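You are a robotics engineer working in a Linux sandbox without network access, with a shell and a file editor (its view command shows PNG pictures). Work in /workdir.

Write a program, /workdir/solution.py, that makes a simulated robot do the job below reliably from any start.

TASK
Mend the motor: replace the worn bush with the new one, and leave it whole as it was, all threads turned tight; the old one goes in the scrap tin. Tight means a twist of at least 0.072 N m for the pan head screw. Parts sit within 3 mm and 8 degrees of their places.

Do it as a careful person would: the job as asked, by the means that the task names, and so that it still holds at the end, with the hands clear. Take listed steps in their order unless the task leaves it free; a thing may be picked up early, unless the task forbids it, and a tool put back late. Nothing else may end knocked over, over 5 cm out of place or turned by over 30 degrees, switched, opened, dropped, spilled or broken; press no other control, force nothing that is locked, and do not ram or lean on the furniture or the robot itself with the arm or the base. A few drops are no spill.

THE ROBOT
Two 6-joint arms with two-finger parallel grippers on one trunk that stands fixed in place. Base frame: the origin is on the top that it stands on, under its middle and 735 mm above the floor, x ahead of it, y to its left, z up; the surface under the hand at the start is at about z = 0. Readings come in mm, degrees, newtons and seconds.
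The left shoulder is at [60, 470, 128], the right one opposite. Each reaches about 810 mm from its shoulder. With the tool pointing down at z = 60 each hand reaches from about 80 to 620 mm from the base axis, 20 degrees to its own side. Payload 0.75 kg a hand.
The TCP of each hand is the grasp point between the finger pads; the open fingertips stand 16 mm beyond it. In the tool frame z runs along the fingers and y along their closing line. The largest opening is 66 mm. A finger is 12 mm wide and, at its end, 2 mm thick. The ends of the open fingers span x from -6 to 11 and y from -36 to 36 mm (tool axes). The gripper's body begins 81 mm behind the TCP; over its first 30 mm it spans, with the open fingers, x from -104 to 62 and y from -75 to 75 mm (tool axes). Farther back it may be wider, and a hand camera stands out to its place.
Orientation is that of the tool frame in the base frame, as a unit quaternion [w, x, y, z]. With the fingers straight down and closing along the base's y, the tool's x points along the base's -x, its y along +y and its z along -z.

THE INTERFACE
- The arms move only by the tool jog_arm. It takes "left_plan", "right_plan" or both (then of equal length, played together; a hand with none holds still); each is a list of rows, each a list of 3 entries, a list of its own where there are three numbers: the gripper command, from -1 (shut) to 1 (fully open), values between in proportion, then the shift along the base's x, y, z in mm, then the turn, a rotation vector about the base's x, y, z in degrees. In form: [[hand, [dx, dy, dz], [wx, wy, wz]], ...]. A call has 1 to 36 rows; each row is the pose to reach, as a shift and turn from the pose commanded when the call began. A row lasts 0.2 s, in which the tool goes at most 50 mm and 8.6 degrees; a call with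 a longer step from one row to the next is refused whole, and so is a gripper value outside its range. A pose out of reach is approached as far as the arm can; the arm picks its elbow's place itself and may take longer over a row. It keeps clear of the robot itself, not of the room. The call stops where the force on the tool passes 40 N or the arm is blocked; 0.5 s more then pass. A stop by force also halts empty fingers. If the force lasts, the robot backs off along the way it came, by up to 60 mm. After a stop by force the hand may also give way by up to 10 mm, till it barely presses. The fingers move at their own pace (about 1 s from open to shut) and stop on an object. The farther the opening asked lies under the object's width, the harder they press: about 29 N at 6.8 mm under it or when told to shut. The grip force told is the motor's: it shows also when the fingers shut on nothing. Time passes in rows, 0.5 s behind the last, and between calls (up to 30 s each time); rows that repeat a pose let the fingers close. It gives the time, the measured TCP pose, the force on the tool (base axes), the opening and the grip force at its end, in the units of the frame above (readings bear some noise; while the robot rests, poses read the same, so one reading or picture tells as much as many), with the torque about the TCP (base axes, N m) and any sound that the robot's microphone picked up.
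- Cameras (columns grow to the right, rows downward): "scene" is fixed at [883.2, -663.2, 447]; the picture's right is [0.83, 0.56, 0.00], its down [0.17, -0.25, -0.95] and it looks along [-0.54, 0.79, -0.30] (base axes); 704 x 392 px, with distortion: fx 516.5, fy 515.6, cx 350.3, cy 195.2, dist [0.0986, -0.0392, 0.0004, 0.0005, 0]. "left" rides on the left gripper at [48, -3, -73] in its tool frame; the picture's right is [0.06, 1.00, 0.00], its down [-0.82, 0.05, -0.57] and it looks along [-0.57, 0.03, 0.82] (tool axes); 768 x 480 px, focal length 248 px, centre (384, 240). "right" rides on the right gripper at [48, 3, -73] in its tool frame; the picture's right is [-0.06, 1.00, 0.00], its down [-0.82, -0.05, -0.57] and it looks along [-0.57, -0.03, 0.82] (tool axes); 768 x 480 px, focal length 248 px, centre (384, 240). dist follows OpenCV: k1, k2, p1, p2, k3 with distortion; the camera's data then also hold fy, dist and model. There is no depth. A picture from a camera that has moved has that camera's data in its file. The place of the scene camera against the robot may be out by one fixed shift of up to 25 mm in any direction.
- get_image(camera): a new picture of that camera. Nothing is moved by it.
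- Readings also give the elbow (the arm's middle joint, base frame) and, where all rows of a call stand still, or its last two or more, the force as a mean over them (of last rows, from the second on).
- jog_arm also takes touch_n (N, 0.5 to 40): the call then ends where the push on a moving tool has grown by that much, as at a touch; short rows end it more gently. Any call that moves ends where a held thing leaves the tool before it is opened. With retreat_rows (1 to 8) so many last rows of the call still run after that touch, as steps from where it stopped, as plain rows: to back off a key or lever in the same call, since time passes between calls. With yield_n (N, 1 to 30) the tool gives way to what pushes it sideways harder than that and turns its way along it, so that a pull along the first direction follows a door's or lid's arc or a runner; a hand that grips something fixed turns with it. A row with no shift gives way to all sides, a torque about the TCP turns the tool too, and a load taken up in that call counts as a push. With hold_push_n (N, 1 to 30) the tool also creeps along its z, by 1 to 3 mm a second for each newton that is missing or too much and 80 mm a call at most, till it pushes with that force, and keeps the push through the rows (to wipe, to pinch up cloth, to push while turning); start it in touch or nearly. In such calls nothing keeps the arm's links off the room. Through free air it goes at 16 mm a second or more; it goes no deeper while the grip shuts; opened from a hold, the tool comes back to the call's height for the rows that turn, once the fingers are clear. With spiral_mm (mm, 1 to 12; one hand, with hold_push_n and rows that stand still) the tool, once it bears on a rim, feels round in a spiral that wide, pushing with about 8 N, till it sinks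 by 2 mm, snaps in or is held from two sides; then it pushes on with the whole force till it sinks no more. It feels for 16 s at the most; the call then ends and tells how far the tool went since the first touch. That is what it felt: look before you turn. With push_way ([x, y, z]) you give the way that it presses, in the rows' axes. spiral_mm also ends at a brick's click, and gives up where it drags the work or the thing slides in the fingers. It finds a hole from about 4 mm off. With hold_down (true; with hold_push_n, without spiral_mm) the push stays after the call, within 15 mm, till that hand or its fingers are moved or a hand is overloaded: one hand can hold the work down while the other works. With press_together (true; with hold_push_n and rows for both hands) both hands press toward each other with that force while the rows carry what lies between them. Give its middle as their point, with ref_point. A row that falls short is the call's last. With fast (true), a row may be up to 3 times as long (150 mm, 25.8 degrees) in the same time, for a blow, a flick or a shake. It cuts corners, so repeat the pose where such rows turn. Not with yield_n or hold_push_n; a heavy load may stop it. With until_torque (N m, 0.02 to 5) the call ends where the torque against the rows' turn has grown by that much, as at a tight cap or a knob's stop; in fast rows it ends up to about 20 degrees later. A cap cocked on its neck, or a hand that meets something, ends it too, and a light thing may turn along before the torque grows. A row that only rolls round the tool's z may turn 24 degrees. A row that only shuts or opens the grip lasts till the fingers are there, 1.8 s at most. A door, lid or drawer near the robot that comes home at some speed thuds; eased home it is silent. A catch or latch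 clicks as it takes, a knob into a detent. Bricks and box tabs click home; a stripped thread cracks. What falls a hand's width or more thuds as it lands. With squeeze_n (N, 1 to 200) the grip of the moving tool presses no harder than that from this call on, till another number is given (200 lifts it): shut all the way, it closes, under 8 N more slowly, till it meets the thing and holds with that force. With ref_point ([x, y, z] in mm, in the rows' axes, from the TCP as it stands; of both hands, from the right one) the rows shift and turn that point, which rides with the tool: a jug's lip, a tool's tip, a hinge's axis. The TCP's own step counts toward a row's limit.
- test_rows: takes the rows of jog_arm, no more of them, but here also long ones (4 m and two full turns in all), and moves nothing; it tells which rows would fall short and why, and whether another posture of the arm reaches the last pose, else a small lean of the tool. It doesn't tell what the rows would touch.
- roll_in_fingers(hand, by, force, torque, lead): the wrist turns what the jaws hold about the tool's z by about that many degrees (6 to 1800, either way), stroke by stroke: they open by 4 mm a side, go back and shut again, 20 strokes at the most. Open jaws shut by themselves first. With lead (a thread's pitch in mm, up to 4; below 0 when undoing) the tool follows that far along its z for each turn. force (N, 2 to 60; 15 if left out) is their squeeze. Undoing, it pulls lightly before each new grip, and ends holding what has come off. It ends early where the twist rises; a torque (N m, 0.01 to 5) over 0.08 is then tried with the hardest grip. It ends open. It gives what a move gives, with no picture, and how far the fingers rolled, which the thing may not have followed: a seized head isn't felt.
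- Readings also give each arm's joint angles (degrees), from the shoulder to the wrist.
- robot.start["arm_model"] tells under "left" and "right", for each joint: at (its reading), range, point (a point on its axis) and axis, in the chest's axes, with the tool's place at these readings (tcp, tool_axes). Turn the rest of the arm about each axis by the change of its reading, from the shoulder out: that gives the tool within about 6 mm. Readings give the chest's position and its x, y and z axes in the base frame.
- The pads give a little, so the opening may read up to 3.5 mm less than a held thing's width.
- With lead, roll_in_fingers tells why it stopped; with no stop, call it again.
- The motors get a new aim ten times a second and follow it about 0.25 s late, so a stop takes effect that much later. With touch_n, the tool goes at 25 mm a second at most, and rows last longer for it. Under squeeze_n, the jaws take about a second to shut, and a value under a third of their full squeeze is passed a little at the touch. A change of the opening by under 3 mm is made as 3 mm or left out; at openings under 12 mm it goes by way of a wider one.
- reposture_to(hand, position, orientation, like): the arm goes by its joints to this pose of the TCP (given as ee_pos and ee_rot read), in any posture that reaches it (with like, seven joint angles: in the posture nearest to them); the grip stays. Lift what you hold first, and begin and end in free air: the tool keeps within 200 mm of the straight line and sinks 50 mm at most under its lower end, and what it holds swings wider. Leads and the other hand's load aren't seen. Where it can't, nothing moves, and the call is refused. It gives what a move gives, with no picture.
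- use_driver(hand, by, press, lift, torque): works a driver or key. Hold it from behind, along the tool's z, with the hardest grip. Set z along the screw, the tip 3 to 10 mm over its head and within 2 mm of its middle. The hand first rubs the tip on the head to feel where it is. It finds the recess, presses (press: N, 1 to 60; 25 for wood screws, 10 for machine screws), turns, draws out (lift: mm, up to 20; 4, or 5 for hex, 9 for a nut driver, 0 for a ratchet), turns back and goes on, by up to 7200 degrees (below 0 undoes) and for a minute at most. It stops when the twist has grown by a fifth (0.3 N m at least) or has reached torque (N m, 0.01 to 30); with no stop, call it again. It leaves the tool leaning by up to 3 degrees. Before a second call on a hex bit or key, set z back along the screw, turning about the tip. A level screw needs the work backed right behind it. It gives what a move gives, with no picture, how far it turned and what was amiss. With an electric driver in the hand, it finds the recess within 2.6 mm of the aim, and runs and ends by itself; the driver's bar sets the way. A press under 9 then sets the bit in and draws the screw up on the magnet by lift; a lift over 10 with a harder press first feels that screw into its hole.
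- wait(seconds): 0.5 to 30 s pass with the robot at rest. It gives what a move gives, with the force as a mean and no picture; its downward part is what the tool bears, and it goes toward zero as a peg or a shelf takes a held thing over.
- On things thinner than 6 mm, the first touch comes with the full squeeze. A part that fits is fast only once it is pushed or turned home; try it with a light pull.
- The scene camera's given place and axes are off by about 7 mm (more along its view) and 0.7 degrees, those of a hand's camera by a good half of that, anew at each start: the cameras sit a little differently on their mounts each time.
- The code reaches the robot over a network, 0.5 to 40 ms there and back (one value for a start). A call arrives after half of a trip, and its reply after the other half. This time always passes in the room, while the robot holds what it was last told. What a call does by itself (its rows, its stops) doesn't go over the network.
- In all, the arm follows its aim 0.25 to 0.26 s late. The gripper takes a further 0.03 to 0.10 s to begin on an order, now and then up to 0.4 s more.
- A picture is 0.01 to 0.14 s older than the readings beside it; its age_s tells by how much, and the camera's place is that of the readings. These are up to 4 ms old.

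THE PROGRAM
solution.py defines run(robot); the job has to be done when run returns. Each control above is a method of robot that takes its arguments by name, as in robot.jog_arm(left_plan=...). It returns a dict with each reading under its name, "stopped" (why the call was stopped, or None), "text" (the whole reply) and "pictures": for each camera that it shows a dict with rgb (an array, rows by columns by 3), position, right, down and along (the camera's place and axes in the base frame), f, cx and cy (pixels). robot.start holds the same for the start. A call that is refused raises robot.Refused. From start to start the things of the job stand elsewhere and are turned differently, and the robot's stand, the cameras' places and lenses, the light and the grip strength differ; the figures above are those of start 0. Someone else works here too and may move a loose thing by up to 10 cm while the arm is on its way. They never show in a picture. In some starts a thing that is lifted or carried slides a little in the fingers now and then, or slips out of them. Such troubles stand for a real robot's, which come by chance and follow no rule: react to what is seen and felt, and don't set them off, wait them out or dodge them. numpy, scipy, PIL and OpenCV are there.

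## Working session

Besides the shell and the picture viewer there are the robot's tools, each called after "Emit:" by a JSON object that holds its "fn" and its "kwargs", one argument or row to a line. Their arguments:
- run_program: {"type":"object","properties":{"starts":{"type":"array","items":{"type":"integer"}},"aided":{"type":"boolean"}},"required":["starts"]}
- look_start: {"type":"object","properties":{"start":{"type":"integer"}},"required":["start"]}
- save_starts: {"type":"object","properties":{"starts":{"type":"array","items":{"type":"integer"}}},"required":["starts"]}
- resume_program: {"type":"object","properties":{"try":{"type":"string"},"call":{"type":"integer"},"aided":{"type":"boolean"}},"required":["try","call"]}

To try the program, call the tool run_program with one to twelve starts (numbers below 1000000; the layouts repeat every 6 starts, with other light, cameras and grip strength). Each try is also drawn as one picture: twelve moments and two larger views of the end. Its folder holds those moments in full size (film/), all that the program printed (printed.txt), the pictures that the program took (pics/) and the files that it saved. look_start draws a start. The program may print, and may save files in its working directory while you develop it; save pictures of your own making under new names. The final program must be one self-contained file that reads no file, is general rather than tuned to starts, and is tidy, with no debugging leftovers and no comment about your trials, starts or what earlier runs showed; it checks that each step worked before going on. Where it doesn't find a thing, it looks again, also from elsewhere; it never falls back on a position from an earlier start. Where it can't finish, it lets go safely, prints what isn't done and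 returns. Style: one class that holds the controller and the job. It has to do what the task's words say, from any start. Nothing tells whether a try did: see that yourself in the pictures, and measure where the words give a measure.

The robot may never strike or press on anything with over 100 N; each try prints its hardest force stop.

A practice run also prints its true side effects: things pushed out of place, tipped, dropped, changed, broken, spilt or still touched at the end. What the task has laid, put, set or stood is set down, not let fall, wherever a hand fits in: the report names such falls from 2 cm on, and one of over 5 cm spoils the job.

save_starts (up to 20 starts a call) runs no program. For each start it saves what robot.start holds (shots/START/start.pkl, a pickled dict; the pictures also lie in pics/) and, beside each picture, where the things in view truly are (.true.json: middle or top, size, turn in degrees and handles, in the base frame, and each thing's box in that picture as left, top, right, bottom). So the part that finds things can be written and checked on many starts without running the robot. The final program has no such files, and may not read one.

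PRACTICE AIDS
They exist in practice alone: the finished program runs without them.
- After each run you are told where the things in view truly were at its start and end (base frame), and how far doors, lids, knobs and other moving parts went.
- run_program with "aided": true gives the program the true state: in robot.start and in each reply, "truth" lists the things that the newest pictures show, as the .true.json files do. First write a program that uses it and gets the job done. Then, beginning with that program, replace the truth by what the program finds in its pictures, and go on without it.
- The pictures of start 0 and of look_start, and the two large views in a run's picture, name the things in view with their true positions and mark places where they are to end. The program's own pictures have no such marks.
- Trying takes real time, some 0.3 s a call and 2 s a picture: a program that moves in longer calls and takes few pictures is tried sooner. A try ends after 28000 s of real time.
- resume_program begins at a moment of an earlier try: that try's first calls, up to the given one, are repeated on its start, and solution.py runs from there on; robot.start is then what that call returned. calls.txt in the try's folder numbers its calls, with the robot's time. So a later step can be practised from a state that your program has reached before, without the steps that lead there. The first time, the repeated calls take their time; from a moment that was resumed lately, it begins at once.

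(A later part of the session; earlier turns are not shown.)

```bash
cd /workdir && sed -n 420,900p dev/core.py
```

```text
            band = nominal + self.band_shift[hand]
            middle = before + band.mean(0)
            tap = middle + heading * 0.6 * (band[1] - band[0]) + 1.4 * step
            if not self.send(hand, [tap, middle + step]):
                return
            short = np.clip(step - (self.joints[hand] - before), -0.3, 0.3)
            for j in np.flatnonzero(heading):
                self.band_shift[hand][int(heading[j] > 0), j] += 0.6 * short[j]
            width = np.diff(self.band_shift[hand], axis=0)[0]
            kept = np.clip(width, *(np.diff(nominal, axis=0) * [[-0.4], [0.8]]))
            self.band_shift[hand] = self.band_shift[hand].mean(0) + kept * [[-0.5], [0.5]]

    @staticmethod
    def cheapest_step(jacobian, miss):
        """The joint step that makes up a miss while moving as few joints as it can."""
        best = (np.inf, None)
        lever = np.linalg.norm(jacobian, axis=0)
        for choice in range(1, 64):
            used = [j for j in range(6) if choice >> j & 1]
            step = np.zeros(6)
            part = jacobian[:, used]
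            step[used] = np.linalg.solve(part.T @ part + 0.5 * np.eye(len(used)), part.T @ miss)
            doubt = lever * (TAP_SCATTER + 0.15 * np.abs(step)) * (step != 0)
            cost = np.sum((jacobian @ step - miss) ** 2) + 0.5 * step @ step + 0.5 * doubt @ doubt
            best = min(best, (cost, step), key=lambda entry: entry[0])
        return best[1]

    def push_home(self, hand):
        """Bears straight down, harder and harder, till the held part snaps in or the push is firm."""
        before, snaps, height = self.joints[hand], self.snaps, self.pose(hand)[0][2]
        rest = before + self.band(hand, before).mean(0)
        per_newton = -SOFTNESS * self.forward(hand, before)[2][2]
        for force in (15, 20, 25, 30, 35):
            ran = self.send(hand, [rest + force * per_newton] * 3)
            self.log("push", force, self.reading[hand + "_ft_force"], self.pose(hand)[0] - self.on_shaft(height), self.snaps - snaps)
            if not ran or self.snaps > snaps or self.reading[hand + "_ft_force"][2] > 31 or self.pose(hand)[0][2] < height - 4:
                break
        self.send(hand, [self.joints[hand] + self.band(hand, self.joints[hand]).mean(0)] * 2)

    def press_down(self, hand, place, axes, point, limit, radii):
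        """Lowers a point of the tool toward a place, stirring while it stays above a height. Tells whether it got below."""
        self.glide(hand, place, axes, point, step=2.5, free=False)
        for radius in radii:
            self.log("pressing", radius, self.pose(hand, point)[0] - np.r_[place[:2], limit], self.reading[hand + "_ft_force"], self.gap(hand))
            if self.pose(hand, point)[0][2] < limit:
                break
            circle = place - UP + np.r_[polar(radius, np.arange(0, 361, 45)), [[0, 0, 0]]]
            self.follow(hand, [(way, axes) for way in circle], point, free=False)
        return self.pose(hand, point)[0][2] < limit

    def set_gap(self, hand, gap, **options):
        self.send(hand, [self.aim[hand]], [gap], **options)

    # ---------------------------------------------------------------- cameras

    def place_camera(self, view, errors):
        position, axes, _ = self.forward(view["hand"], view["joints"] + errors[:6])
        mount = turn(errors[9:12]) @ turn(CAMERA_TURN[view["hand"]])
        return dict(view, at=position + axes @ (CAMERA_AT[view["hand"]] + errors[6:9]), axes=axes @ mount,
                    tcp=position, tool=axes)

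    def look(self, hand):
        self.note(self.robot.wait(seconds=0.5))
        picture = self.robot.get_image(camera=hand)["pictures"][hand]
        view = dict(hand=hand, rgb=picture["rgb"].astype(np.float32), f=picture["f"], gap=self.gap(hand),
                    centre=np.array([picture["cx"], picture["cy"]]) - 0.5, joints=self.joints[hand].copy())
        return self.place_camera(view, self.errors[hand])

    def tip_corners(self, gap):
        return np.array([[x, side * gap / 2, TIP[2]] for side in (-1, 1) for x in TIP_CORNERS_X])

    def find_fingertips(self, view):
        """The two corners of each open fingertip in the picture, or None against an unquiet background."""
        grey = view["rgb"].mean(2)
        tone = np.log(cv2.GaussianBlur(grey, (0, 0), 1) + 10)
        guess = project(view, view["tcp"] + self.tip_corners(view["gap"]) @ view["tool"].T)
        flanks = {"right": (((-28, 10), (-7, 21)), ((30, 6.5), (10, 25))),
                  "left": (((-30, 6.5), (-10, 25)), ((28, 10), (7, 21)))}[view["hand"]]
        shifts = np.stack(np.meshgrid(np.arange(-30, 31), np.arange(-30, 31)), -1).reshape(-1, 1, 1, 2)
        across, corners = np.arange(-5, 5.01, 0.25), []
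        for (upper, lower), (back, inner), side in zip(guess.reshape(2, 2, 2), unit(flanks), (-1, 1)):
            ends = np.array([[upper + 6 * back, upper + 45 * back],
                             [upper + 0.15 * (lower - upper), upper + 0.85 * (lower - upper)],
                             [lower + 3 * inner, lower + 22 * inner]])
            points = ends[:, :1] + (ends[:, 1:] - ends[:, :1]) * np.linspace(0, 1, 16)[:, None]
            normals = unit(ends[:, 1:] - ends[:, :1])[..., ::-1] * [-1, 1]
            normals *= np.sign(np.sum(normals * (ends[:, :1] - (upper + lower) / 2 - [15 * side, 5]), -1))[..., None]
            contrast = sample(tone, shifts + points + 2.5 * normals) - sample(tone, shifts + points - 2.5 * normals)
            points = points + shifts[np.clip(contrast, -1, 0.7).mean((1, 2)).argmax(), 0]
            lines = []
            for line, normal in zip(points, normals):
                slope = np.gradient(sample(grey, line[:, None] + normal * across[:, None]), axis=1)
                slope = cv2.GaussianBlur(slope, (9, 1), 2)
                weight = np.clip(slope - 0.5 * slope.max(1, keepdims=True), 0, None) + 1e-9
                edge = line + normal * (weight @ across / weight.sum(1))[:, None]
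                fit = cv2.fitLine(edge.astype(np.float32), cv2.DIST_HUBER, 0, 0.01, 0.01).ravel()
                if np.std(edge @ [-fit[1], fit[0]]) > 0.35:
                    return None
                lines.append([-fit[1], fit[0], fit[1] * fit[2] - fit[0] * fit[3]])
            for first, second in zip(lines, lines[1:]):
                corner = np.cross(first, second)
                corners.append(corner[:2] / corner[2])
        return np.array(corners)

    def calibrate(self, hand, fingertips, sightings, motor):
        """Fits the arm's joint offsets and its camera's mount to fingertips and vents. Gives the motor's place."""
        spread = np.array([1, 1, 1, 3, 3, 6, 3, 3, 3, 0.4, 0.4, 0.4, 20, 20, 1e-3, 10])

        def misfit(values):
            errors, place = values[:12], motor + values[12:]
            parts = [values / spread]
            for view, corners in fingertips:
                view = self.place_camera(view, errors)
                tips = project(view, view["tcp"] + self.tip_corners(view["gap"]) @ view["tool"].T)
                parts.append((tips - corners).ravel() / 0.15)
            for view, points, pixels in sightings:
                world = points @ about_z(place[3]).T + place[:3]
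                parts.append((project(self.place_camera(view, errors), world) - pixels).ravel() / np.sqrt(len(points) * 0.03))
            return np.concatenate(parts)

        fit = least_squares(misfit, np.r_[self.errors[hand], np.zeros(4)], loss="soft_l1", f_scale=2.0, x_scale="jac")
        self.errors[hand] = fit.x[:12]
        self.log("calib" if len(sightings) > 5 else "  calib", hand, fit.x[:12], motor + fit.x[12:], np.abs(fit.fun[16:24]).max(), np.std(fit.fun[24:]) if sightings else "")
        return motor + fit.x[12:]

    def find_vents(self, view):
        grey = cv2.GaussianBlur(view["rgb"].min(2), (0, 0), 0.5)
        ground = cv2.morphologyEx(grey, cv2.MORPH_CLOSE, cv2.getStructuringElement(cv2.MORPH_ELLIPSE, (31, 31)))
        dark = (grey < 0.66 * ground) & (ground > 0.55 * np.percentile(grey, 99.5))
        _, _, boxes, centres = cv2.connectedComponentsWithStats(dark.astype(np.uint8), connectivity=4)
        area = boxes[:, 4]
        return centres[(area > 6) & (area < 700) & (area > 0.4 * boxes[:, 2] * boxes[:, 3])]

    def find_cap(self, view, z, near=None):
        """Finds the cap by its vents. Gives its top's middle, its axes, the vents matched and their pixels."""
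        pixels = self.find_vents(view)
        seen = on_level(view, pixels, z)[:, :2]
        keep = np.linalg.norm(seen - (view["at"] if near is None else near)[:2], axis=1) < (450 if near is None else 70)
        pixels, seen = pixels[keep], seen[keep]
        if len(seen) < 12:
            return None
        crowd = (np.linalg.norm(seen[:, None] - seen, axis=2) < 30).sum(1)
        middle = seen[crowd.argmax()]
        best = (0, None, None)
        for scale in (0.94, 1.0, 1.06):
            for yaw in np.arange(-45, 45, 2.0):
                votes = (seen[:, None] - scale * (VENTS @ about_z(yaw).T)[:, :2] - middle).reshape(-1, 2)
                tally = np.histogram2d(*votes.T, bins=140, range=[[-70, 70]] * 2)[0]
                tally = cv2.GaussianBlur(tally, (0, 0), 1.1)
                if tally.max() > best[0]:
                    best = (tally.max(), middle + np.array(np.unravel_index(tally.argmax(), tally.shape)) - 69.5, yaw, scale)
        _, centre, yaw, scale = best
        centre = view["at"] + (np.r_[centre, z] - view["at"]) / scale
        values = np.r_[centre, 0, 0, 0]

        def vents(values):
            return project(view, values[:3] + VENTS @ (turn(values[3:]) @ about_z(yaw)).T)

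        for gate in (5, 3.5, 2, 1.5):
            apart = np.linalg.norm(vents(values)[:, None] - pixels, axis=2)
            found = apart.min(1) < gate
            if found.sum() < 12:
                return None
            matched = pixels[apart.argmin(1)[found]]
            values = least_squares(lambda v: np.r_[(vents(v)[found] - matched).ravel(), v[3:5] * 0.05], values,
                                   loss="soft_l1", f_scale=0.4).x
        return values[:3], turn(values[3:]) @ about_z(yaw), VENTS[found], matched

    def sight_posts(self, view):
        """Places the open motor by the dark holes of its posts; tells whether they were seen."""
        steps = np.arange(-10, 10.1, 0.25)
        grid = np.stack(np.meshgrid(steps, steps, [0.0]), -1)[:, :, 0]
        radius = np.linalg.norm(grid, axis=-1)[18:-18, 18:-18]
        hole, rim = radius < 2.3, (radius > 3.3) & (radius < 5.5)
        template = (rim / rim.sum() - hole / hole.sum()).astype(np.float32)
        spokes = polar(SCREW_CIRCLE, np.array(SCREW_ANGLES) + self.motor[3])
        rows, shifts = [], []
        for spoke in spokes:
            patch = sample(view["rgb"].mean(2), project(view, np.r_[self.motor[:2], POST_Z] + spoke + grid))
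            match = cv2.matchTemplate(patch.astype(np.float32), template, cv2.TM_CCOEFF_NORMED)
            peak = np.unravel_index(match.argmax(), match.shape)
            self.log("  post", match.max(), np.array(peak[::-1]) / 4 - 4.5)
            if match.max() > 0.6:
                weight = np.clip(match - 0.8 * match.max(), 0, None)
                rows += [[1, 0, -np.radians(spoke[1])], [0, 1, np.radians(spoke[0])]]
                shifts += [weight.sum(side) @ steps[22:-22] / weight.sum() for side in (0, 1)]
        if len(rows) < 4:
            return False
        shift = np.linalg.lstsq(np.array(rows + [[0, 0, 0.3]]), np.r_[shifts, 0], rcond=None)[0]
        self.log("posts", len(rows) // 2, shift, rows @ shift - shifts)
        if np.abs(rows @ shift - shifts).max() > 0.8:
            return False
        self.motor[[0, 1, 3]] += shift
        return True

    def fit_ring(self, view, ring, foot, spread, axis=UP):
        """Fits a ring's outline to the picture's edges. Gives its foot, its axis and the share of the outline found."""
        image, across = cv2.GaussianBlur(view["rgb"], (0, 0), 0.7), np.arange(-4, 4.01, 0.125)
        values = np.zeros(6)

        def placed(values):
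            return foot + values[:3], turn([*values[3:5], 0]) @ axis, values[5]

        for width in (3.0, 1.5, 1.0):
            pixels, normals = ring_outline(view, ring, *placed(values))
            step, level = contrast(image, pixels[:, None] + normals[:, None] * across[:, None], 0.7 * normals[:, None])
            best = (step * np.exp(-0.25 * (across / width) ** 2)).argmax(1)
            edges = pixels + normals * across[best, None]
            weight = np.clip((step / level)[np.arange(len(best)), best] / 0.15, 0, 1)
            fit = least_squares(lambda v: np.r_[np.sum((ring_outline(view, ring, *placed(v))[0] - edges) * normals, 1)
                                                * weight / 0.4, v / np.r_[spread, 0.3]], values, loss="cauchy")
            values = fit.x
        return *placed(values)[:2], np.mean((np.abs(fit.fun[:-6]) < 2 * weight) & (weight > 0.3))

    def find_ring(self, view, ring, near, reach):
        """The foot of a ring that stands upright within reach of a place and on its level, or None."""
        image = cv2.GaussianBlur(view["rgb"], (0, 0), 1.0)
        steps = np.arange(-reach, reach + 0.1, max(1.0, reach / 75))
        feet = near + np.stack(np.meshgrid(steps, steps, [0.0]), -1).reshape(-1, 3)
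        pixels, normals = ring_outline(view, ring, feet)
        step, level = contrast(image, pixels, 1.5 * normals)
        score = np.sqrt(np.clip(step / level, 0, 0.4)).mean(1)
        for other, place in self.places.items():
            if other != ring:
                score[np.linalg.norm(feet - place, axis=1) < 25] = 0
        for _ in range(12):
            guess = feet[score.argmax()]
            foot, _, share = self.fit_ring(view, ring, guess, [3, 3, 0.01, 0.01, 0.01])
            facing = polar(ring.radius, bearing(view["at"] - foot) + np.arange(-50, 51, 10), ring.height / 2)
            wall, board = (np.log(np.median(colours(image, project(view, foot + points)), 0) + 25)
                           for points in (facing, polar(ring.radius + 25, np.arange(0, 360, 15))))
            tint = np.r_[np.diff(board - wall), np.mean(wall - board)]
            self.log("ring", ring.name, foot, score.max(), share, tint[:2], tint[2])
            if share > (0.78 if reach < 50 else 0.65) and score.max() > 0.4 and np.linalg.norm((tint - ring.tint) / TINT_SPREAD) < 1:
                return foot
            score[np.linalg.norm(feet - guess, axis=1) < ring.radius] = 0
        return None

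    def red_patches(self, view):
        """The convex outlines of the red patches in view, on the level of the tin's rim."""
        steps = np.arange(-220, 221, 2.0)
        grid = np.r_[view["tcp"][:2], TIN_RIM_Z] + np.stack(np.meshgrid(steps, steps, [0.0]), -1)[:, :, 0]
        pixels = project(view, grid)
        red, green, blue = np.moveaxis(np.log(colours(view["rgb"], pixels) + 25), -1, 0)
        mask = (np.abs(pixels - view["centre"]) < view["centre"]).all(-1) & (red - green > np.maximum(0.2, 2.5 * (green - blue)))
        mask = cv2.morphologyEx(mask.astype(np.uint8), cv2.MORPH_OPEN, np.ones((3, 3)))
        return [np.float32(grid[0, 0, :2] + 2 * cv2.convexHull(outline)[:, 0])
                for outline in cv2.findContours(mask, cv2.RETR_EXTERNAL, cv2.CHAIN_APPROX_SIMPLE)[0]]

    def find_tin(self, view):
        """The middle of the red tin's floor, or None."""
        for outline in self.red_patches(view):
            middle, sides, _ = cv2.minAreaRect(outline)
            if np.abs(np.sort(sides) - TIN_SIZE).max() < 16 and cv2.contourArea(outline) > 0.75 * np.prod(TIN_SIZE):
                self.log("tin", np.array(middle), np.sort(sides), cv2.contourArea(outline))
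                return np.r_[middle, TIN_FLOOR_Z]
        return None

    def tin_is_there(self, view, tin):
        """Whether the tin lies round a place, as far as the fingers let it be seen."""
        round_about = tin[:2] + polar(30, bearing(view["at"] - tin) + np.arange(-70, 71, 20))[:, :2]
        return any(all(cv2.pointPolygonTest(outline, point.tolist(), False) > 0 for point in round_about)
                   for outline in self.red_patches(view))

    # ---------------------------------------------------------------- screws

    def screw_place(self, angle):
        return self.motor[:3] + polar(SCREW_CIRCLE, angle + self.motor[3])

    def rolled(self, aim, start, end, step=23):
        """An aim with the wrist rolling from one angle to another."""
        count = int(abs(end - start) / step) + 1
        return [np.r_[aim[:5], angle] for angle in np.linspace(start, end, count + 1)[1:]]

    def height_tap(self, hand, rise):
        """The shoulder's aim for one row that moves the tool up by about this much."""
        joints = self.joints[hand]
        step = rise / self.forward(hand, joints)[2][2, 1]
        band = self.band(hand, joints)[:, 1] + self.band_shift[hand][:, 1]
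        return joints[1] + band.mean() + np.sign(step) * 0.6 * (band[1] - band[0]) + 1.4 * step

    def sight_cap(self, hand):
        found = self.find_cap(self.look(hand), CAP_Z, self.motor[:3])
        if found is not None:
            self.log("cap moved", found[0] - self.motor[:3], turn_of(found[1]), len(found[2]))
            self.motor[:2] = found[0][:2]
            self.motor[3] += wrap(bearing(found[1][:, 0]) - self.motor[3], 90)
        return found

    def straddle_screw(self, hand, angle, risen):
        """Brings the open fingers down round a screw's head. Gives the joints and the lean there, and whether
        the screw lies behind the shaft, where the arm is stretched and the fingers have little room."""
        place = self.screw_place(angle)
        outward = unit((place - self.shoulder[hand]) * [1, 1, 0])
        far = (place - self.motor[:3]) @ outward > SCREW_CIRCLE / 2
        lean = self.least_lean(hand, place + UP, 593.0 if far else 583.0)
        middle = wrap(bearing(self.attitude(hand, place, lean).T @ (place - self.on_shaft(SHAFT_Z))), 180 if far else 360)
        self.set_gap(hand, 19)
        if np.linalg.norm((self.pose(hand)[0] - place)[:2]) > 12:
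            self.rise(hand, CAP_Z + 60)
            self.travel(hand, place + 60 * UP, lean, middle)
            self.sight_cap(hand)
        place = self.screw_place(angle) + 0.1 * lean * outward
        near = place + (risen + 9) * UP
        axes = self.attitude(hand, near, max(lean, self.least_lean(hand, near)), middle)
        self.glide(hand, near, axes, step=12)
        self.settle(hand, near, axes, within=1.2, height=3.0)
        axes = self.attitude(hand, place, lean, middle)
        low = place + (1.5 + risen / 2) * UP
        self.glide(hand, low, axes, step=3, free=False)
        offsets = self.errors[hand][:6]
        joints = self.inverse(hand, low - axes @ TIP, axes, self.joints[hand] + offsets)[0] - offsets
        self.log("screw", angle, place, lean, middle, self.pose(hand)[0] - place)
        return joints, lean, far

    def regrip(self, hand, rest, tap, gap):
        """Opens the fingers, rolls them back, taps them up or down if asked and shuts them on the head again."""
        aims = [self.aim[hand], np.r_[rest[:5], self.aim[hand][5]], *self.rolled(rest, self.aim[hand][5], rest[5])]
        if tap:
            aims += [np.r_[rest[0], self.height_tap(hand, tap), rest[2:]], rest]
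        self.send(hand, aims + [rest] * 3, [15] * (len(aims) + 2) + [gap])
        return self.holds_head(hand) and self.reading[hand + "_gripper_force"] > 8.5

    def holds_head(self, hand):
        return 6.9 < self.gap(hand) < 10.5

    def leave_head(self, hand, roll):
        self.set_gap(hand, 15)
        self.send(hand, self.rolled(self.aim[hand], self.aim[hand][5], roll))
        self.set_gap(hand, 19)

    def strokes(self, hand, angle, way, risen, hard):
        """Grips a screw's head anew for each stroke of the wrist, in (way 1) or out (-1), and gives the stroke's aims."""
        for _ in range(25):
            joints, lean, far = self.straddle_screw(hand, angle, risen)
            span = way * (44 if hard else 54 if far else 100)
            rest = joints + (self.band(hand, joints) + self.band_shift[hand]).mean(0)
            rest[1:3] += min(0.5, 0.15 + 0.035 * lean)
            rest[5] = joints[5] - span / 2
            floor, misses = CAP_Z + 7 * np.sin(np.radians(lean)), 0
            while misses < 2:
                over, room = self.pose(hand)[0][2] - floor, CAP_Z + 2.5 + 0.8 * risen - floor
                astray = over > 0.8 * room or (way > 0 and not far and over < 0.4)
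                held = self.regrip(hand, rest, astray * (0.45 * room - over), 0 if hard else 5.5)
                self.log("  " if held else "miss", f"risen {risen:.1f}", self.pose(hand)[0] - self.screw_place(angle), self.gap(hand), self.reading[hand + "_gripper_force"])
                misses = 0 if held else misses + 1
                if held:
                    yield np.array(self.rolled(rest, rest[5], rest[5] + span, 4 if hard else 23))
                    risen = np.clip(risen - (span - way * STROKE_LOSS) / 360 * PITCH, 0, THREAD_LENGTH)
            self.leave_head(hand, joints[5])
            self.rise(hand, CAP_Z + 24)
            self.sight_cap(hand)
        raise Unfinished("a screw's head could not be gripped")

    def spin_screw(self, hand, angle, way, total, risen):
        """Runs a loose screw in or out by so many degrees, with a light grip. Going in, that grip slips off
        once the head is down; going out, a stroke that loses the head counts for little."""
        for stroke in self.strokes(hand, angle, way, risen, hard=False):
            span = abs(stroke[-1, 5] - self.joints[hand][5])
            kept = self.send(hand, [*stroke, stroke[-1]])
            total -= span - STROKE_LOSS if kept or way > 0 else STROKE_LOSS
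            if total <= 0:
                return self.leave_head(hand, stroke[:, 5].mean())

    def strain_screw(self, hand, angle, way, torque, tries):
        """Works a screw with the hardest grip till, twice running, it withstands a torque going in or gives
        way below it going out. Tells whether it did. A stroke that loses the head doesn't count."""
        running = 0
        for count, stroke in enumerate(self.strokes(hand, angle, way, 0.0, hard=True), 1):
            self.log("  before", self.pose(hand)[0] - self.screw_place(angle))
            withstood = not self.send(hand, stroke, until_torque=torque)
            self.log("torque", torque, withstood, self.joints[hand][5] - stroke[0, 5], self.pose(hand)[0] - self.screw_place(angle), self.gap(hand))
            if self.holds_head(hand):
                running = running + 1 if withstood == (way > 0) else 0
                if withstood:
                    self.send(hand, self.rolled(stroke[-1], self.aim[hand][5], stroke[-1, 5], 3))
            if running == 2 or count == tries:
                self.leave_head(hand, stroke[:, 5].mean())
                return running == 2

    def undo_screw(self, hand, angle):
        if not self.strain_screw(hand, angle, -1, FIRM, 20):
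            raise Unfinished("a screw does not come loose")
        self.spin_screw(hand, angle, -1, THREAD_TURN + 300, 0.0)

    def tighten_screw(self, hand, angle):
        self.spin_screw(hand, angle, 1, THREAD_TURN, THREAD_LENGTH)
        if not self.strain_screw(hand, angle, 1, FIRM, 50):
            raise Unfinished("a screw does not get tight")
        self.strain_screw(hand, angle, 1, TIGHT, 10)

    # ---------------------------------------------------------------- handling

    def on_shaft(self, z):
        return np.r_[self.motor[:2], z]

    def beside_motor(self, shift):
        return np.r_[self.motor[:2] + shift, BOARD_Z]

    def in_tool(self, hand, place):
        position, axes = self.pose(hand, np.zeros(3))
        return axes.T @ (place - position)

    def holds(self, hand, ring):
        return -5 < self.gap(hand) - 2 * ring.radius < 2

    def grasp(self, hand, ring, foot, axes):
        """Lowers the open fingers round an upright ring and shuts them. Lets go again if they miss it."""
        above, place = foot + (ring.height + 5) * UP, foot + (ring.hold + 0.5) * UP
        self.set_gap(hand, ring.opening)
        self.glide(hand, above, axes, PAD, step=12)
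        self.settle(hand, above, axes, PAD, within=2.0, height=4.0)
        self.glide(hand, place, axes, PAD, step=4, free=False)
        self.settle(hand, place, axes, PAD, within=1.0, height=0.9, tries=8)
        self.set_gap(hand, 0, squeeze_n=3 if ring.soft else 200)
        if self.holds(hand, ring):
            return True
        self.log("GRASP MISSED", ring.name, self.gap(hand))
        self.let_go(hand, ring)
        return False

    def let_go(self, hand, ring):
        self.set_gap(hand, ring.opening, squeeze_n=200)
        self.rise(hand, self.pose(hand)[0][2] + 30)

    def bring(self, hand, ring, point, way):
        """Carries a point of a held thing through poses. Tells whether the thing is still in the fingers."""
        for place, axes in way:
            try:
                if np.linalg.norm(place - self.pose(hand, point)[0]) > 5:
                    self.glide(hand, place, axes, point, step=18)
                    self.log("brought", ring.name, self.pose(hand, point)[0] - place)
            except Stopped:
                self.note(self.robot.wait(seconds=1.5))
                if self.holds(hand, ring):
                    raise
            if not self.holds(hand, ring):
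                self.log("LOST", ring.name, self.pose(hand)[0])
                self.set_gap(hand, ring.opening, squeeze_n=200)
                return False
        return True

    def draw_off(self, hand, ring, point, axes, clear):
        """Lifts a point of a held thing up the shaft, past a height. If the thing sticks, takes it back down.
        Tells whether it is off and still held; if not, the hand has let go."""
        seat = self.pose(hand, point)[0]
        for extra in (10, 20):
            self.glide(hand, self.on_shaft(clear + extra), axes, point, step=6, free=False)
            self.log("drawn", ring.name, self.pose(hand, point)[0] - self.on_shaft(clear), self.gap(hand))
            if not self.holds(hand, ring):
                break
            if self.pose(hand, point)[0][2] > clear:
                return True
        else:
            self.glide(hand, seat, axes, point, step=6, free=False)
        self.log("LOST on shaft", ring.name)
        self.let_go(hand, ring)
        return False

    def views_round(self, hand, middle):
        """Gives views from high up, first over a place and then from all round it."""
        self.set_gap(hand, FULL_GAP)
        for shift in SEARCH_SHIFTS:
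            place = np.r_[middle[:2] + shift, SAFE_Z]
            if 280 < np.linalg.norm((place - self.shoulder[hand])[:2]) < 660 and place[0] > 300:
                self.go_over(hand, place, 5.0)
                yield self.look(hand)

    # ---------------------------------------------------------------- rings

    def lean_for(self, hand, ring, foot):
        """The least lean with which a hand reaches a ring on the board and keeps clear of the motor, or None.
        Across the motor, where the arm comes near the leaflet, it goes only to the place for handing over."""
        across = (self.motor[1] - foot[1]) * np.sign(self.shoulder[hand][1])
        if across > 40 and np.linalg.norm(foot - self.beside_motor(HAND_OVER)) > 20:
            return None
        for lean in RING_LEAN + np.arange(0, 19, 6):
            x, y, z = ((self.on_shaft(-ring.hold) + MOTOR_OUTLINE - foot) @ self.attitude(hand, foot, lean)).T
            fingers = (z < 0) & (np.abs(x - 3) < 25) & (np.abs(y) < 46)
            body = (z < -97) & (x > -110) & (x < 70) & (np.abs(y) < 82)
            if lean >= self.least_lean(hand, foot, 560) and not np.any(fingers | body):
```

```bash
cd /workdir && sed -n 900,1450p dev/core.py
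```

```text
            if lean >= self.least_lean(hand, foot, 560) and not np.any(fingers | body):
                return lean
        return None

    def sight_ring(self, hand, ring, near):
        self.go_over(hand, np.r_[near[:2], LOW_Z], self.lean_for(hand, ring, near))
        return self.find_ring(self.look(hand), ring, near, 20)

    def search_ring(self, hand, ring, middle):
        for view in self.views_round(hand, middle):
            foot = self.find_ring(view, ring, np.r_[view["tcp"][:2], BOARD_Z], 150)
            if foot is not None and self.lean_for(hand, ring, foot):
                foot = self.sight_ring(hand, ring, foot)
            if foot is not None:
                return foot
        raise Unfinished(f"the {ring.name} was not found standing on the board")

    def locate(self, hand, ring):
        """Finds a ring on the board: from close above where it was left, else from higher up and all round."""
        self.set_gap(hand, FULL_GAP)
        near = self.places[ring]
        foot = self.sight_ring(hand, ring, near) if self.lean_for(hand, ring, near) else None
        self.places[ring] = self.search_ring(hand, ring, near) if foot is None else foot
        return self.places[ring]

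    def take_ring(self, hand, ring, foot, lean=RING_LEAN):
        """Grips a standing ring. Gives how it is held, or None."""
        if not self.grasp(hand, ring, foot, self.attitude(hand, foot, lean)):
            return None
        view = self.look(hand)
        guess = foot - view["tool"][:, 1] * self.in_tool(hand, foot)[1]
        seen, _, share = self.fit_ring(view, ring, guess, [2, 2, 0.01, 0.01, 0.01])
        self.log("took", ring.name, self.in_tool(hand, guess), self.in_tool(hand, seen), share, self.gap(hand), self.reading[hand + "_gripper_force"])
        return Held(ring, self.in_tool(hand, seen if share > 0.5 else guess) * [1, 0, 1], view["tool"].T @ UP)

    def pick_up(self, hand, ring):
        """Takes a ring from the board. If it stands where this hand has no room, the other hands it over."""
        other = HANDS[hand == "left"]
        for _ in range(5):
            foot = self.locate(hand, ring)
            lean = self.lean_for(hand, ring, foot)
            if lean:
                held = self.take_ring(hand, ring, foot, lean)
                if held:
                    return held
            elif self.lean_for(other, ring, foot):
                self.withdraw(hand)
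                self.hand_over(other, ring)
            else:
                raise Unfinished(f"neither hand has room to take the {ring.name}")
        raise Unfinished(f"the {ring.name} could not be gripped")

    def upright(self, hand, axis, place):
        """The tool's axes over a place that put a held thing's axis upright."""
        axes = self.attitude(hand, place)
        normal = np.cross(axes @ axis, UP)
        return turn(unit(normal + 1e-12) * np.degrees(np.arcsin(np.linalg.norm(normal)))) @ axes

    def carry(self, hand, held, place):
        """Carries a ring up, across and down till its foot is at a place. Tells whether it is still held."""
        height = CLEAR_Z if self.must_keep_high(hand, place) else BOARD_Z + 46
        way = (np.r_[self.pose(hand, held.foot)[0][:2], height], np.r_[place[:2], height], place)
        kept = self.bring(hand, held.ring, held.foot, [(each, self.upright(hand, held.axis, each)) for each in way])
        self.places[held.ring] = np.r_[self.pose(hand, held.foot)[0][:2], BOARD_Z]
        return kept

    def set_down(self, hand, held, place):
        """Stands a ring at a place, unless it leaves the fingers on the way."""
        if self.carry(hand, held, place + 12 * UP):
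            self.glide(hand, place - 2.5 * UP, self.upright(hand, held.axis, place), held.foot, step=3, free=False)
            self.log("set down", held.ring.name, self.pose(hand, held.foot)[0] - place, self.reading[hand + "_ft_force"])
            self.let_go(hand, held.ring)

    def lay_out(self, hand, held, place):
        """Stands a ring at a place on the board, and sees that it stands there."""
        for _ in range(3):
            self.set_down(hand, held, place)
            if np.linalg.norm(self.locate(hand, held.ring) - place) < 15:
                return
            held = self.pick_up(hand, held.ring)
        raise Unfinished(f"the {held.ring.name} could not be laid out")

    def hand_over(self, hand, ring):
        """Moves a ring from the hand's own side of the board to where the other hand reaches it."""
        if ring not in self.places:
            self.places[ring] = self.search_ring(hand, ring, self.beside_motor((-10, 200)))
        self.lay_out(hand, self.pick_up(hand, ring), self.beside_motor(HAND_OVER))
        self.withdraw(hand)

    def sight_shaft(self, hand, lean=RING_LEAN, roll=0.0):
        back = unit((self.shoulder[hand] - self.motor[:3]) * [1, 1, 0])
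        for short, height in ((0, 20), (15, 20), (30, 20), (0, 40), (45, 35)):
            self.go_over(hand, self.on_shaft(SHAFT_Z + height) + short * back, lean, roll)
            view = self.look(hand)
            if self.sight_posts(view):
                return view
        raise Unfinished("the open motor was not made out")

    def take_off(self, hand, ring):
        """Draws a ring off the shaft and lays it out on the board."""
        for _ in range(5):
            self.set_gap(hand, ring.opening)
            self.sight_shaft(hand)
            held = self.take_ring(hand, ring, self.on_shaft(ring.seat))
            if held and self.draw_off(hand, ring, held.foot, None, SHAFT_Z + 5):
                return self.lay_out(hand, held, self.beside_motor(LAYOUT[ring]))
        raise Unfinished(f"the {ring.name} does not come off the shaft")

    def has_slid(self, view, held):
        expected, axis = view["tcp"] + view["tool"] @ held.foot, view["tool"] @ held.axis
        foot, seen_axis, share = self.fit_ring(view, held.ring, expected, [2, 2, 0.01, 3, 3], axis)
        top = held.ring.height * (seen_axis - axis) + foot - expected
        self.log("in hand", held.ring.name, foot - expected, top, np.degrees(seen_axis - axis), share)
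        return np.linalg.norm(top) > 2.0

    def slide_on(self, hand, held):
        """Threads a held ring on the shaft and lowers it to its seat. Tells whether the hand got there."""
        ring, axes = held.ring, self.upright(hand, held.axis, self.motor[:3])
        bore = held.foot + ring.lead * held.axis
        view = self.look(hand)
        self.sight_posts(view)
        if self.has_slid(view, held):
            return False
        self.glide(hand, self.on_shaft(SHAFT_Z + 4), axes, bore, step=5, free=False)
        self.settle(hand, self.on_shaft(SHAFT_Z + 3), axes, bore, within=0.5, height=1.5, tries=10)
        if not self.press_down(hand, self.on_shaft(SHAFT_Z - 8), axes, bore, SHAFT_Z - 5, (0.8, 1.2, 1.6, 2.0)):
            return False
        self.glide(hand, self.on_shaft(ring.seat + 10), axes, held.foot, step=6, free=False)
        return self.press_down(hand, self.on_shaft(ring.seat - 3), axes, held.foot, ring.seat + 2.5, (0.6, 1.0, 1.4))

    def seat(self, hand, held, snaps):
        """Pushes a ring home, lets go and looks whether it sits. The retainer must have snapped in or lie low."""
        ring = held.ring
        for _ in range(5):
            if held:
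                if not ring.soft:
                    self.push_home(hand)
                self.let_go(hand, ring)
            foot, _, share = self.fit_ring(self.sight_shaft(hand), ring, self.on_shaft(ring.seat), [0.3, 0.3, 4, 0.01, 0.01])
            self.log("SEATED", ring.name, foot - self.on_shaft(ring.seat), share, self.snaps - snaps)
            if foot[2] - ring.seat < (1.4 if ring is RETAINER and self.snaps == snaps else 4.5):
                return
            held = self.take_ring(hand, ring, self.on_shaft(foot[2]))
            if held:
                self.glide(hand, self.on_shaft(ring.seat - 3), None, held.foot, step=2.5, free=False)
        raise Unfinished(f"the {ring.name} does not go home")

    def put_on(self, hand, ring):
        """Takes a ring from the board and seats it on the shaft."""
        place = self.places[ring]
        for _ in range(6):
            held, snaps = self.pick_up(hand, ring), self.snaps
            if not self.carry(hand, held, self.on_shaft(CLEAR_Z)):
                continue
            down = self.slide_on(hand, held)
            if not self.holds(hand, ring):
                self.log("LOST at shaft", ring.name)
                self.let_go(hand, ring)
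                self.sight_shaft(hand)
                down = held = self.take_ring(hand, ring, self.on_shaft(ring.seat))
            if down:
                del self.places[ring]
                return self.seat(hand, held, snaps)
            if held:
                self.log("AGAIN", ring.name)
                self.glide(hand, self.on_shaft(CLEAR_Z), None, held.foot, step=6, free=False)
                self.set_down(hand, held, place)
        raise Unfinished(f"the {ring.name} does not go on the shaft")

    def locate_tin(self, hand):
        for view in self.views_round(hand, self.beside_motor((-30, 280))):
            tin = self.find_tin(view)
            if tin is not None:
                return tin
        raise Unfinished("the scrap tin was not found")

    def scrap(self, hand, ring):
        """Stands a ring in the tin, once the tin's floor is seen below it."""
        place = self.places[ring]
        for _ in range(4):
            tin = self.locate_tin(hand)
            held = self.pick_up(hand, ring)
            if not self.carry(hand, held, tin + 40 * UP):
                continue
            if self.tin_is_there(self.look(hand), tin):
                self.set_down(hand, held, tin)
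                return self.withdraw(hand)
            self.set_down(hand, held, place)
        raise Unfinished(f"the {ring.name} could not be put in the tin")

    # ---------------------------------------------------------------- cap

    def cap_in_hand(self, view, cap):
        """Corrects the place and axes of the held cap's top in the tool's frame by its vents."""
        top, axes = view["tcp"] + view["tool"] @ cap.top, view["tool"] @ cap.axes
        found = self.find_cap(view, top[2], top)
        if found is None:
            self.log("cap in hand not seen")
            return cap
        seen = found[1] @ about_z(90 * round(wrap(bearing(axes[:, 0]) - bearing(found[1][:, 0])) / 90))
        self.log("cap in hand", found[0] - top, turn_of(seen @ axes.T), len(found[2]))
        return Cap(view["tool"].T @ (found[0] - view["tcp"]), view["tool"].T @ seen)

    def grip_cap(self, hand, top, yaw):
        """Grips the cap by its boss. Gives how it is held, or None."""
        if not self.grasp(hand, BOSS, top, about_z(-180 - CAP_ROLL) @ self.attitude(hand, top, CAP_LEAN, 180.0)):
            return None
        view = self.look(hand)
        return self.cap_in_hand(view, Cap(self.in_tool(hand, top), view["tool"].T @ about_z(yaw)))

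    def carry_cap(self, hand, cap, top, yaw):
        """Carries the cap over the shaft's height till its top is at a place. Tells whether it is still held."""
        (origin, first), last = self.pose(hand, cap.top), about_z(yaw) @ cap.axes.T
        kept = self.bring(hand, BOSS, cap.top, [(np.r_[origin[:2], CAP_CLEAR_Z], first),
                                                (np.r_[top[:2], CAP_CLEAR_Z], last), (top, last)])
        here, axes = self.pose(hand, cap.top)
        self.parked_cap = np.r_[here[:2], BOARD_Z + CAP_HEIGHT, bearing(axes @ cap.axes[:, 0])]
        return kept

    def locate_cap(self, hand):
        """Finds the cap on the board: from close above where it was left, else from higher up and all round."""
        near, yaw = self.parked_cap[:3], self.parked_cap[3]
        search = self.views_round(hand, near)
        while True:
            if near is not None and np.linalg.norm(near[:2] - self.motor[:2]) > 120:
                self.set_gap(hand, BOSS.opening)
                self.go_over(hand, near + 65 * UP, CAP_LEAN, CAP_ROLL)
                found = self.find_cap(self.look(hand), near[2], near)
                if found is not None:
                    self.parked_cap = np.r_[found[0][:2], near[2], yaw + wrap(bearing(found[1][:, 0]) - yaw, 90)]
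                    return self.parked_cap[:3], self.parked_cap[3]
            view = next(search, None)
            if view is None:
                raise Unfinished("the cap was not found standing on the board")
            found = self.find_cap(view, self.parked_cap[2])
            near = None if found is None else np.r_[found[0][:2], self.parked_cap[2]]

    def park_cap(self, hand, cap):
        """Lifts the held cap off the shaft, stands it on the board and sees that it stands."""
        top = self.beside_motor(CAP_PLACE) + CAP_HEIGHT * UP
        yaw = self.motor[3] + bearing(top - self.shoulder[hand]) - bearing(self.motor[:3] - self.shoulder[hand])
        if not self.draw_off(hand, BOSS, cap.top, about_z(self.motor[3]) @ cap.axes.T, CAP_CLEAR_Z - 6):
            return False
        if self.carry_cap(hand, cap, top + 12 * UP, yaw):
            self.glide(hand, top - 2.5 * UP, about_z(yaw) @ cap.axes.T, cap.top, step=2.5, free=False)
            self.let_go(hand, BOSS)
        self.locate_cap(hand)
        return True

    def take_cap_off(self, hand):
        """Lifts the cap off with its loose screws hanging in it. If the motor hangs on, undoes them further."""
        for _ in range(4):
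            self.set_gap(hand, BOSS.opening)
            self.go_over(hand, self.on_shaft(SHAFT_Z + 20), CAP_LEAN, CAP_ROLL)
            self.sight_cap(hand)
            cap = self.grip_cap(hand, self.motor[:3], self.motor[3])
            if cap is None:
                continue
            top, axes = self.pose(hand, cap.top)
            self.glide(hand, top + 16 * UP, axes, cap.top, step=3, free=False)
            self.log("cap lift", self.pose(hand, cap.top)[0] - top, self.reading[hand + "_ft_force"])
            if not self.holds(hand, BOSS):
                self.let_go(hand, BOSS)
            elif self.pose(hand, cap.top)[0][2] < top[2] + 11:
                self.glide(hand, top - UP, axes, cap.top, step=3, free=False)
                self.let_go(hand, BOSS)
                for angle in SCREW_ANGLES:
                    self.spin_screw(hand, angle, -1, 500, THREAD_LENGTH - 1)
            elif self.park_cap(hand, cap):
                return
        raise Unfinished("the cap does not come off")

    def screw_heads(self, view, feet, axis):
        """How far each screw's head is seen from where it is expected, and whether it was seen at all."""
        offsets, shares = [], []
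        for foot in feet:
            fits = [self.fit_ring(view, SCREW_HEAD, foot + start, [1.5, 1.5, 0.01, 0.01, 0.01], axis)
                    for start in np.r_[[[0, 0, 0]], polar(1.3, [0, 120, 240])]]
            seen, _, share = max(fits, key=lambda fit: fit[2])
            offsets.append(seen - foot)
            shares.append(share)
        self.log("heads", np.array(offsets)[:, :2].round(1).tolist(), np.array(shares))
        return np.array(offsets), np.array(shares) > 0.7

    def screw_tips(self, view, cap):
        """The middle and axes of the tips of the screws that hang in the cap's wide holes, in the tool's frame."""
        top, axes = view["tcp"] + view["tool"] @ cap.top, view["tool"] @ cap.axes
        holes = polar(SCREW_CIRCLE, SCREW_ANGLES)
        offsets, seen = self.screw_heads(view, top + holes @ axes.T, axes[:, 2])
        offsets = offsets @ axes * seen[:, None] * [1, 1, 0]

        def misses(values):
            return np.linalg.norm(offsets - np.r_[values[:2], 0] - np.radians(values[2]) * np.cross(UP, holes), axis=1) * seen

        values = least_squares(lambda v: np.r_[misses(v) ** 2, 0.05 * v], np.zeros(3)).x
        self.log("pattern", values, misses(values))
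        return cap.top + cap.axes @ np.r_[values[:2], -SCREW_LENGTH], cap.axes @ about_z(values[2])

    def watch_cap(self, hand):
        """Brings a hand's camera level with the cap, where it sees all four screws against the room, and looks."""
        side = self.motor[3] + 90 * np.sign(self.shoulder[hand][1])
        axes = about_z(side + 210) @ turn([0, -80, 0]) @ DOWN
        camera = self.motor[:3] + polar(135, side, 11)
        self.set_gap(hand, 4)
        self.glide(hand, camera - 70 * axes[:, 2] + 30 * UP, axes, CAMERA_AT[hand], step=20)
        self.glide(hand, camera, axes, CAMERA_AT[hand], step=10)
        self.settle(hand, camera, axes, CAMERA_AT[hand], within=2.0, height=1.5, tries=8)
        return self.look(hand)

    def dip_cap(self, hand, tips, pattern):
        """Lowers the cap by the smallest taps of the shoulder till its screws reach into the posts.
        While their tips are still clear, the wrist keeps them over the holes."""
        rest, eagerness = self.aim[hand].copy(), 0.5
        for _ in range(30):
            middle, axes = self.pose(hand, tips)
            levels = middle[2] + polar(SCREW_CIRCLE, SCREW_ANGLES) @ (axes @ pattern)[2]
            self.log("tap", eagerness, middle - self.on_shaft(POST_Z), wrap(bearing(axes @ pattern[:, 0]) - self.motor[3]), np.ptp(levels))
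            if levels.max() < POST_Z - 2.6:
                return
            joints = self.joints[hand]
            if levels.min() > POST_Z:
                position, _, jacobian = self.forward(hand, joints + self.errors[hand][:6])
                lever = jacobian[:3, 3:] + np.radians(np.cross(jacobian[3:, 3:].T, middle - position)).T
                miss = np.r_[self.motor[:2] - middle[:2], wrap(self.motor[3] - bearing(axes @ pattern[:, 0]))]
                rest[3:] += 0.4 * np.linalg.solve(np.r_[lever[:2], jacobian[5:, 3:]], miss)
            rest[1] = joints[1] + (self.band(hand, joints) + self.band_shift[hand]).mean(0)[1]
            self.send(hand, [np.r_[rest[0], self.height_tap(hand, -eagerness), rest[2:]], rest.copy()])
            sunk = middle[2] - self.pose(hand, tips)[0][2]
            eagerness += 0.5 * (int(sunk < 0.5) - int(sunk > 1.8))

    def head_heights(self, hand, cap, empty):
        """How high each screw stands over the held cap: seen from the side, by what it hides of an empty view.
        Also gives the places of their holes."""
        view = self.look(empty["hand"])
        now, room = (cv2.GaussianBlur(np.log(each["rgb"] + 25), (0, 0), 0.7) for each in (view, empty))
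        now -= np.median((now - room)[np.abs(room.mean(2) - 4.9) < 0.5], axis=0)
        darkest, brightest = cv2.erode(room, None), cv2.dilate(room, None)
        top, axes = self.pose(hand, cap.top)
        holes = top + polar(SCREW_CIRCLE, SCREW_ANGLES) @ (axes @ cap.axes).T
        across, levels = unit(np.cross(UP, top - view["at"])), np.arange(0, 11, 0.25)

        def hidden(middle, half_width):
            cut = middle + np.arange(-half_width, half_width + 0.1, 0.25)[:, None] * across + levels[:, None, None] * UP
            seen, behind = colours(now, project(view, cut)), project(empty, cut - view["at"] + empty["at"])
            change = np.maximum(seen - colours(brightest, behind), colours(darkest, behind) - seen).max(2)
            return (change > 0.12).astype(np.float32)

        boss = np.where(np.abs(np.arange(-19, 19.1, 0.25)) < 16.5, 1.0, -1.0)
        aside = np.correlate(hidden(top, 25)[levels > 7].mean(0) - 0.5, boss).argmax() / 4 - 6
        heights = [np.max(levels * (cv2.blur(hidden(hole + aside * across, 3.5), (9, 3)).max(1) > 0.6)) for hole in holes]
        self.log("heights", np.array(heights), holes[:, 2] - CAP_Z, aside)
        return np.array(heights), holes

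    def enter_screws(self, hand, cap, empty):
        """Dips the cap till each screw is in its post; one that has missed it is pushed up and stands proud.
        Gives how the cap is held, or None."""
        for _ in range(3):
            view = self.look(hand)
            cap = self.cap_in_hand(view, cap)
            tips, pattern = self.screw_tips(view, cap)
            self.settle(hand, self.on_shaft(POST_Z + 5.5), about_z(self.motor[3]) @ pattern.T, tips, within=0.9, height=2.0, angle=1.3)
            hanging, holes = self.head_heights(hand, cap, empty)
            unraised = hanging[np.linalg.norm(holes - empty["at"], axis=1).argsort()[:2]].min()
            self.dip_cap(hand, tips, pattern)
            heights, holes = self.head_heights(hand, cap, empty)
            seats = holes[:, 2] + heights - unraised
            entered, missed = np.maximum(holes[:, 2], CAP_Z + THREAD_LENGTH), POST_Z + SCREW_LENGTH
            self.log("VERDICT", seats - entered, missed - entered)
            if np.all((seats > holes[:, 2] - 2) & (seats < (entered + missed) / 2 + 0.2)):
                return cap
            self.send(hand, [np.r_[self.aim[hand][0], self.height_tap(hand, 7), self.aim[hand][2:]]])
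        return None

    def work_cap_down(self, hand, cap):
        """Stirs the held cap, lightly at first and then bearing on it, till its skirt drops over the motor's rim."""
        axes, limit = about_z(self.motor[3]) @ cap.axes.T, CAP_Z + 0.7
        self.press_down(hand, self.on_shaft(CAP_Z - 3), axes, cap.top, limit, (0.6, 1.0))
        for step in range(24):
            self.log("working", self.pose(hand, cap.top)[0] - self.on_shaft(CAP_Z), self.reading[hand + "_ft_force"])
            if self.pose(hand, cap.top)[0][2] < limit:
                return
            self.follow(hand, [(self.on_shaft(CAP_Z - 4) + polar(1.4 + step / 20, 45 * step), axes)], cap.top, free=False)

    def seat_cap(self, hand, cap):
        """Works the cap home, lets go and looks whether it sits low and level."""
        for _ in range(4):
            if cap:
                self.work_cap_down(hand, cap)
                self.let_go(hand, BOSS)
            self.go_over(hand, self.on_shaft(SHAFT_Z + 20), CAP_LEAN, CAP_ROLL)
            found = self.sight_cap(hand)
            if found is not None and found[0][2] < CAP_Z + 1.0 and np.linalg.norm(turn_of(found[1])[:2]) < 1.1:
                return
            cap = self.grip_cap(hand, self.motor[:3], self.motor[3])
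        raise Unfinished("the cap does not go home")

    def put_cap_on(self, hand, helper):
        """Takes the cap from the board and seats it on the motor, with each screw in its post."""
        for _ in range(6):
            self.sight_shaft(hand, CAP_LEAN, CAP_ROLL)
            cap = self.grip_cap(hand, *self.locate_cap(hand))
            if cap is None or not self.carry_cap(hand, cap, self.on_shaft(CAP_CLEAR_Z), self.motor[3]):
                continue
            empty = self.watch_cap(helper)
            cap = self.cap_in_hand(self.look(hand), cap)
            self.glide(hand, self.on_shaft(CAP_Z + 21), about_z(self.motor[3]) @ cap.axes.T, cap.top, step=8, free=False)
            entered = self.holds(hand, BOSS) and self.enter_screws(hand, cap, empty)
            self.glide(helper, self.pose(helper)[0] + polar(80, bearing(empty["at"] - self.motor[:3]), 40))
            if entered:
                break
            if not self.park_cap(hand, cap):
                self.take_cap_off(hand)
        else:
            raise Unfinished("the cap's screws could not be brought into their posts")
        self.seat_cap(hand, entered)
        self.withdraw(helper)

    # ---------------------------------------------------------------- survey

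    def find_motor(self):
        for x, y in LOOKOUTS:
            self.travel("right", np.array([x, y, SAFE_Z]), 8.0, 0.0)
            found = self.find_cap(self.look("right"), CAP_Z)
            self.log("lookout", x, y, None if found is None else (found[0], len(found[2])))
            if found is not None and len(found[2]) >= 20:
                return np.r_[found[0][:2], CAP_Z, bearing(found[1][:, 0])]
        raise Unfinished("the motor was not found")

    def learn_arm(self, hand, motor):
        """Calibrates an arm from its fingertips over the bare board and from views of the cap."""
        side = np.sign(self.shoulder[hand][1])
        for dx, dy, z in ((-40, 200, 90), (-20, 240, 70), (-60, 170, 70), (0, 200, 110), (-50, 260, 60), (-30, 180, 130)):
            place = np.r_[motor[:2] + [dx, side * (dy - 20 * (side + 1))], z]
            self.travel(hand, np.r_[place[:2], max(z, self.pose(hand)[0][2])], 0.0, 0.0)
            self.travel(hand, place, 0.0, 0.0)
            view = self.look(hand)
            corners = self.find_fingertips(view)
            self.log("fingertips", hand, corners is not None)
            if corners is not None:
                break
        else:
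            raise Unfinished(f"the {hand} camera does not make out the fingertips")
        fingertips, sightings = [(view, corners)], []
        self.calibrate(hand, fingertips, sightings, motor)
        self.rise(hand, SAFE_Z, step=25.0)
        back = unit((self.shoulder[hand] - motor[:3]) * [1, 1, 0])
        for short, height, lean, roll in CAP_VIEWS[hand]:
            self.travel(hand, motor[:3] + short * back + height * UP, lean, roll)
            view = self.look(hand)
            found = self.find_cap(view, CAP_Z, motor[:3])
            self.log("  vents", None if found is None else len(found[2]))
            if found is not None:
                sightings.append((view, found[2], found[3]))
                motor = self.calibrate(hand, fingertips, sightings, motor)
        if len(sightings) < 4:
            raise Unfinished(f"the {hand} camera does not make out the cap")
        return motor

    def survey(self):
        """Calibrates both arms on the motor, and swings them about their bases till they agree on its place."""
        for hand in HANDS:
            self.fix_aim(hand)
        self.withdraw("left")
        right = self.learn_arm("right", self.find_motor())
        self.withdraw("right")
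        left = self.learn_arm("left", right)
        self.withdraw("left")
        arms = {"left": left[:3] - self.shoulder["left"], "right": right[:3] - self.shoulder["right"]}
        swings = np.degrees(np.linalg.solve(np.c_[np.cross(UP, arms["left"]), np.cross(arms["right"], UP)][:2], (right - left)[:2]))
        for hand, swing in zip(HANDS, swings):
            self.errors[hand][0] += swing * self.chain[hand]["axes"][0, 2]
        self.motor = np.r_[self.shoulder["right"] + about_z(swings[1]) @ arms["right"], right[3] + swings[1]]
        self.log("SURVEY", swings, self.motor)

    # ---------------------------------------------------------------- the job

    def steps(self):
        """The job in its order: what each step is called, its method and its arguments."""
        screws = list(enumerate(SCREW_ANGLES, 1))
        return [
            ("find the motor", self.survey),
            *((f"undo screw {number}", self.undo_screw, "right", angle) for number, angle in screws),
            ("take the cap off", self.take_cap_off, "right"),
            *((f"take the {ring.name} off", self.take_off, "right", ring) for ring in (SLINGER, RETAINER, FELT, WORN_BUSH)),
            ("make way for the left hand", self.withdraw, "right"),
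            ("put the worn bush in the scrap tin", self.scrap, "left", WORN_BUSH),
            ("fetch the new bush", self.hand_over, "left", NEW_BUSH),
            *((f"put the {ring.name} on", self.put_on, "right", ring) for ring in (NEW_BUSH, FELT, RETAINER, SLINGER)),
            ("put the cap on", self.put_cap_on, "right", "left"),
            *((f"tighten screw {number}", self.tighten_screw, "right", angle) for number, angle in screws),
            ("take the hand away", self.withdraw, "right")]

    def stand_down(self, hand):
        """Lowers what a hand holds till it bears on something, lets go of it and withdraws."""
        try:
            if self.grip[hand] == -1 and self.gap(hand) > 11:
                place, lean = self.pose(hand)[0], self.lean_and_roll(hand)[0]
                for z in np.arange(place[2] - 6, BOARD_Z - 6, -6):
                    self.travel(hand, np.r_[place[:2], z], lean, step=3, free=False)
                    if self.pose(hand)[0][2] > z + 7:
                        break
            self.set_gap(hand, self.gap(hand) + 10, squeeze_n=200)
            self.withdraw(hand)
        except (Unfinished, self.robot.Refused) as reason:
            print(f"The {hand} hand is not clear: {reason}.")

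    def mend(self):
        steps = self.steps()
        for done, (_, method, *arguments) in enumerate(steps):
            try:
                method(*arguments)
            except (Unfinished, self.robot.Refused) as reason:
                for hand in HANDS:
                    self.stand_down(hand)
                print(f"Stopped: {reason}. Not done: {'; '.join(step[0] for step in steps[done:])}.")
                return
        print("The new bush is in, the motor is whole with its screws tight, and the worn bush is in the scrap tin.")


def run(robot):
    MotorRepair(robot).mend()
```

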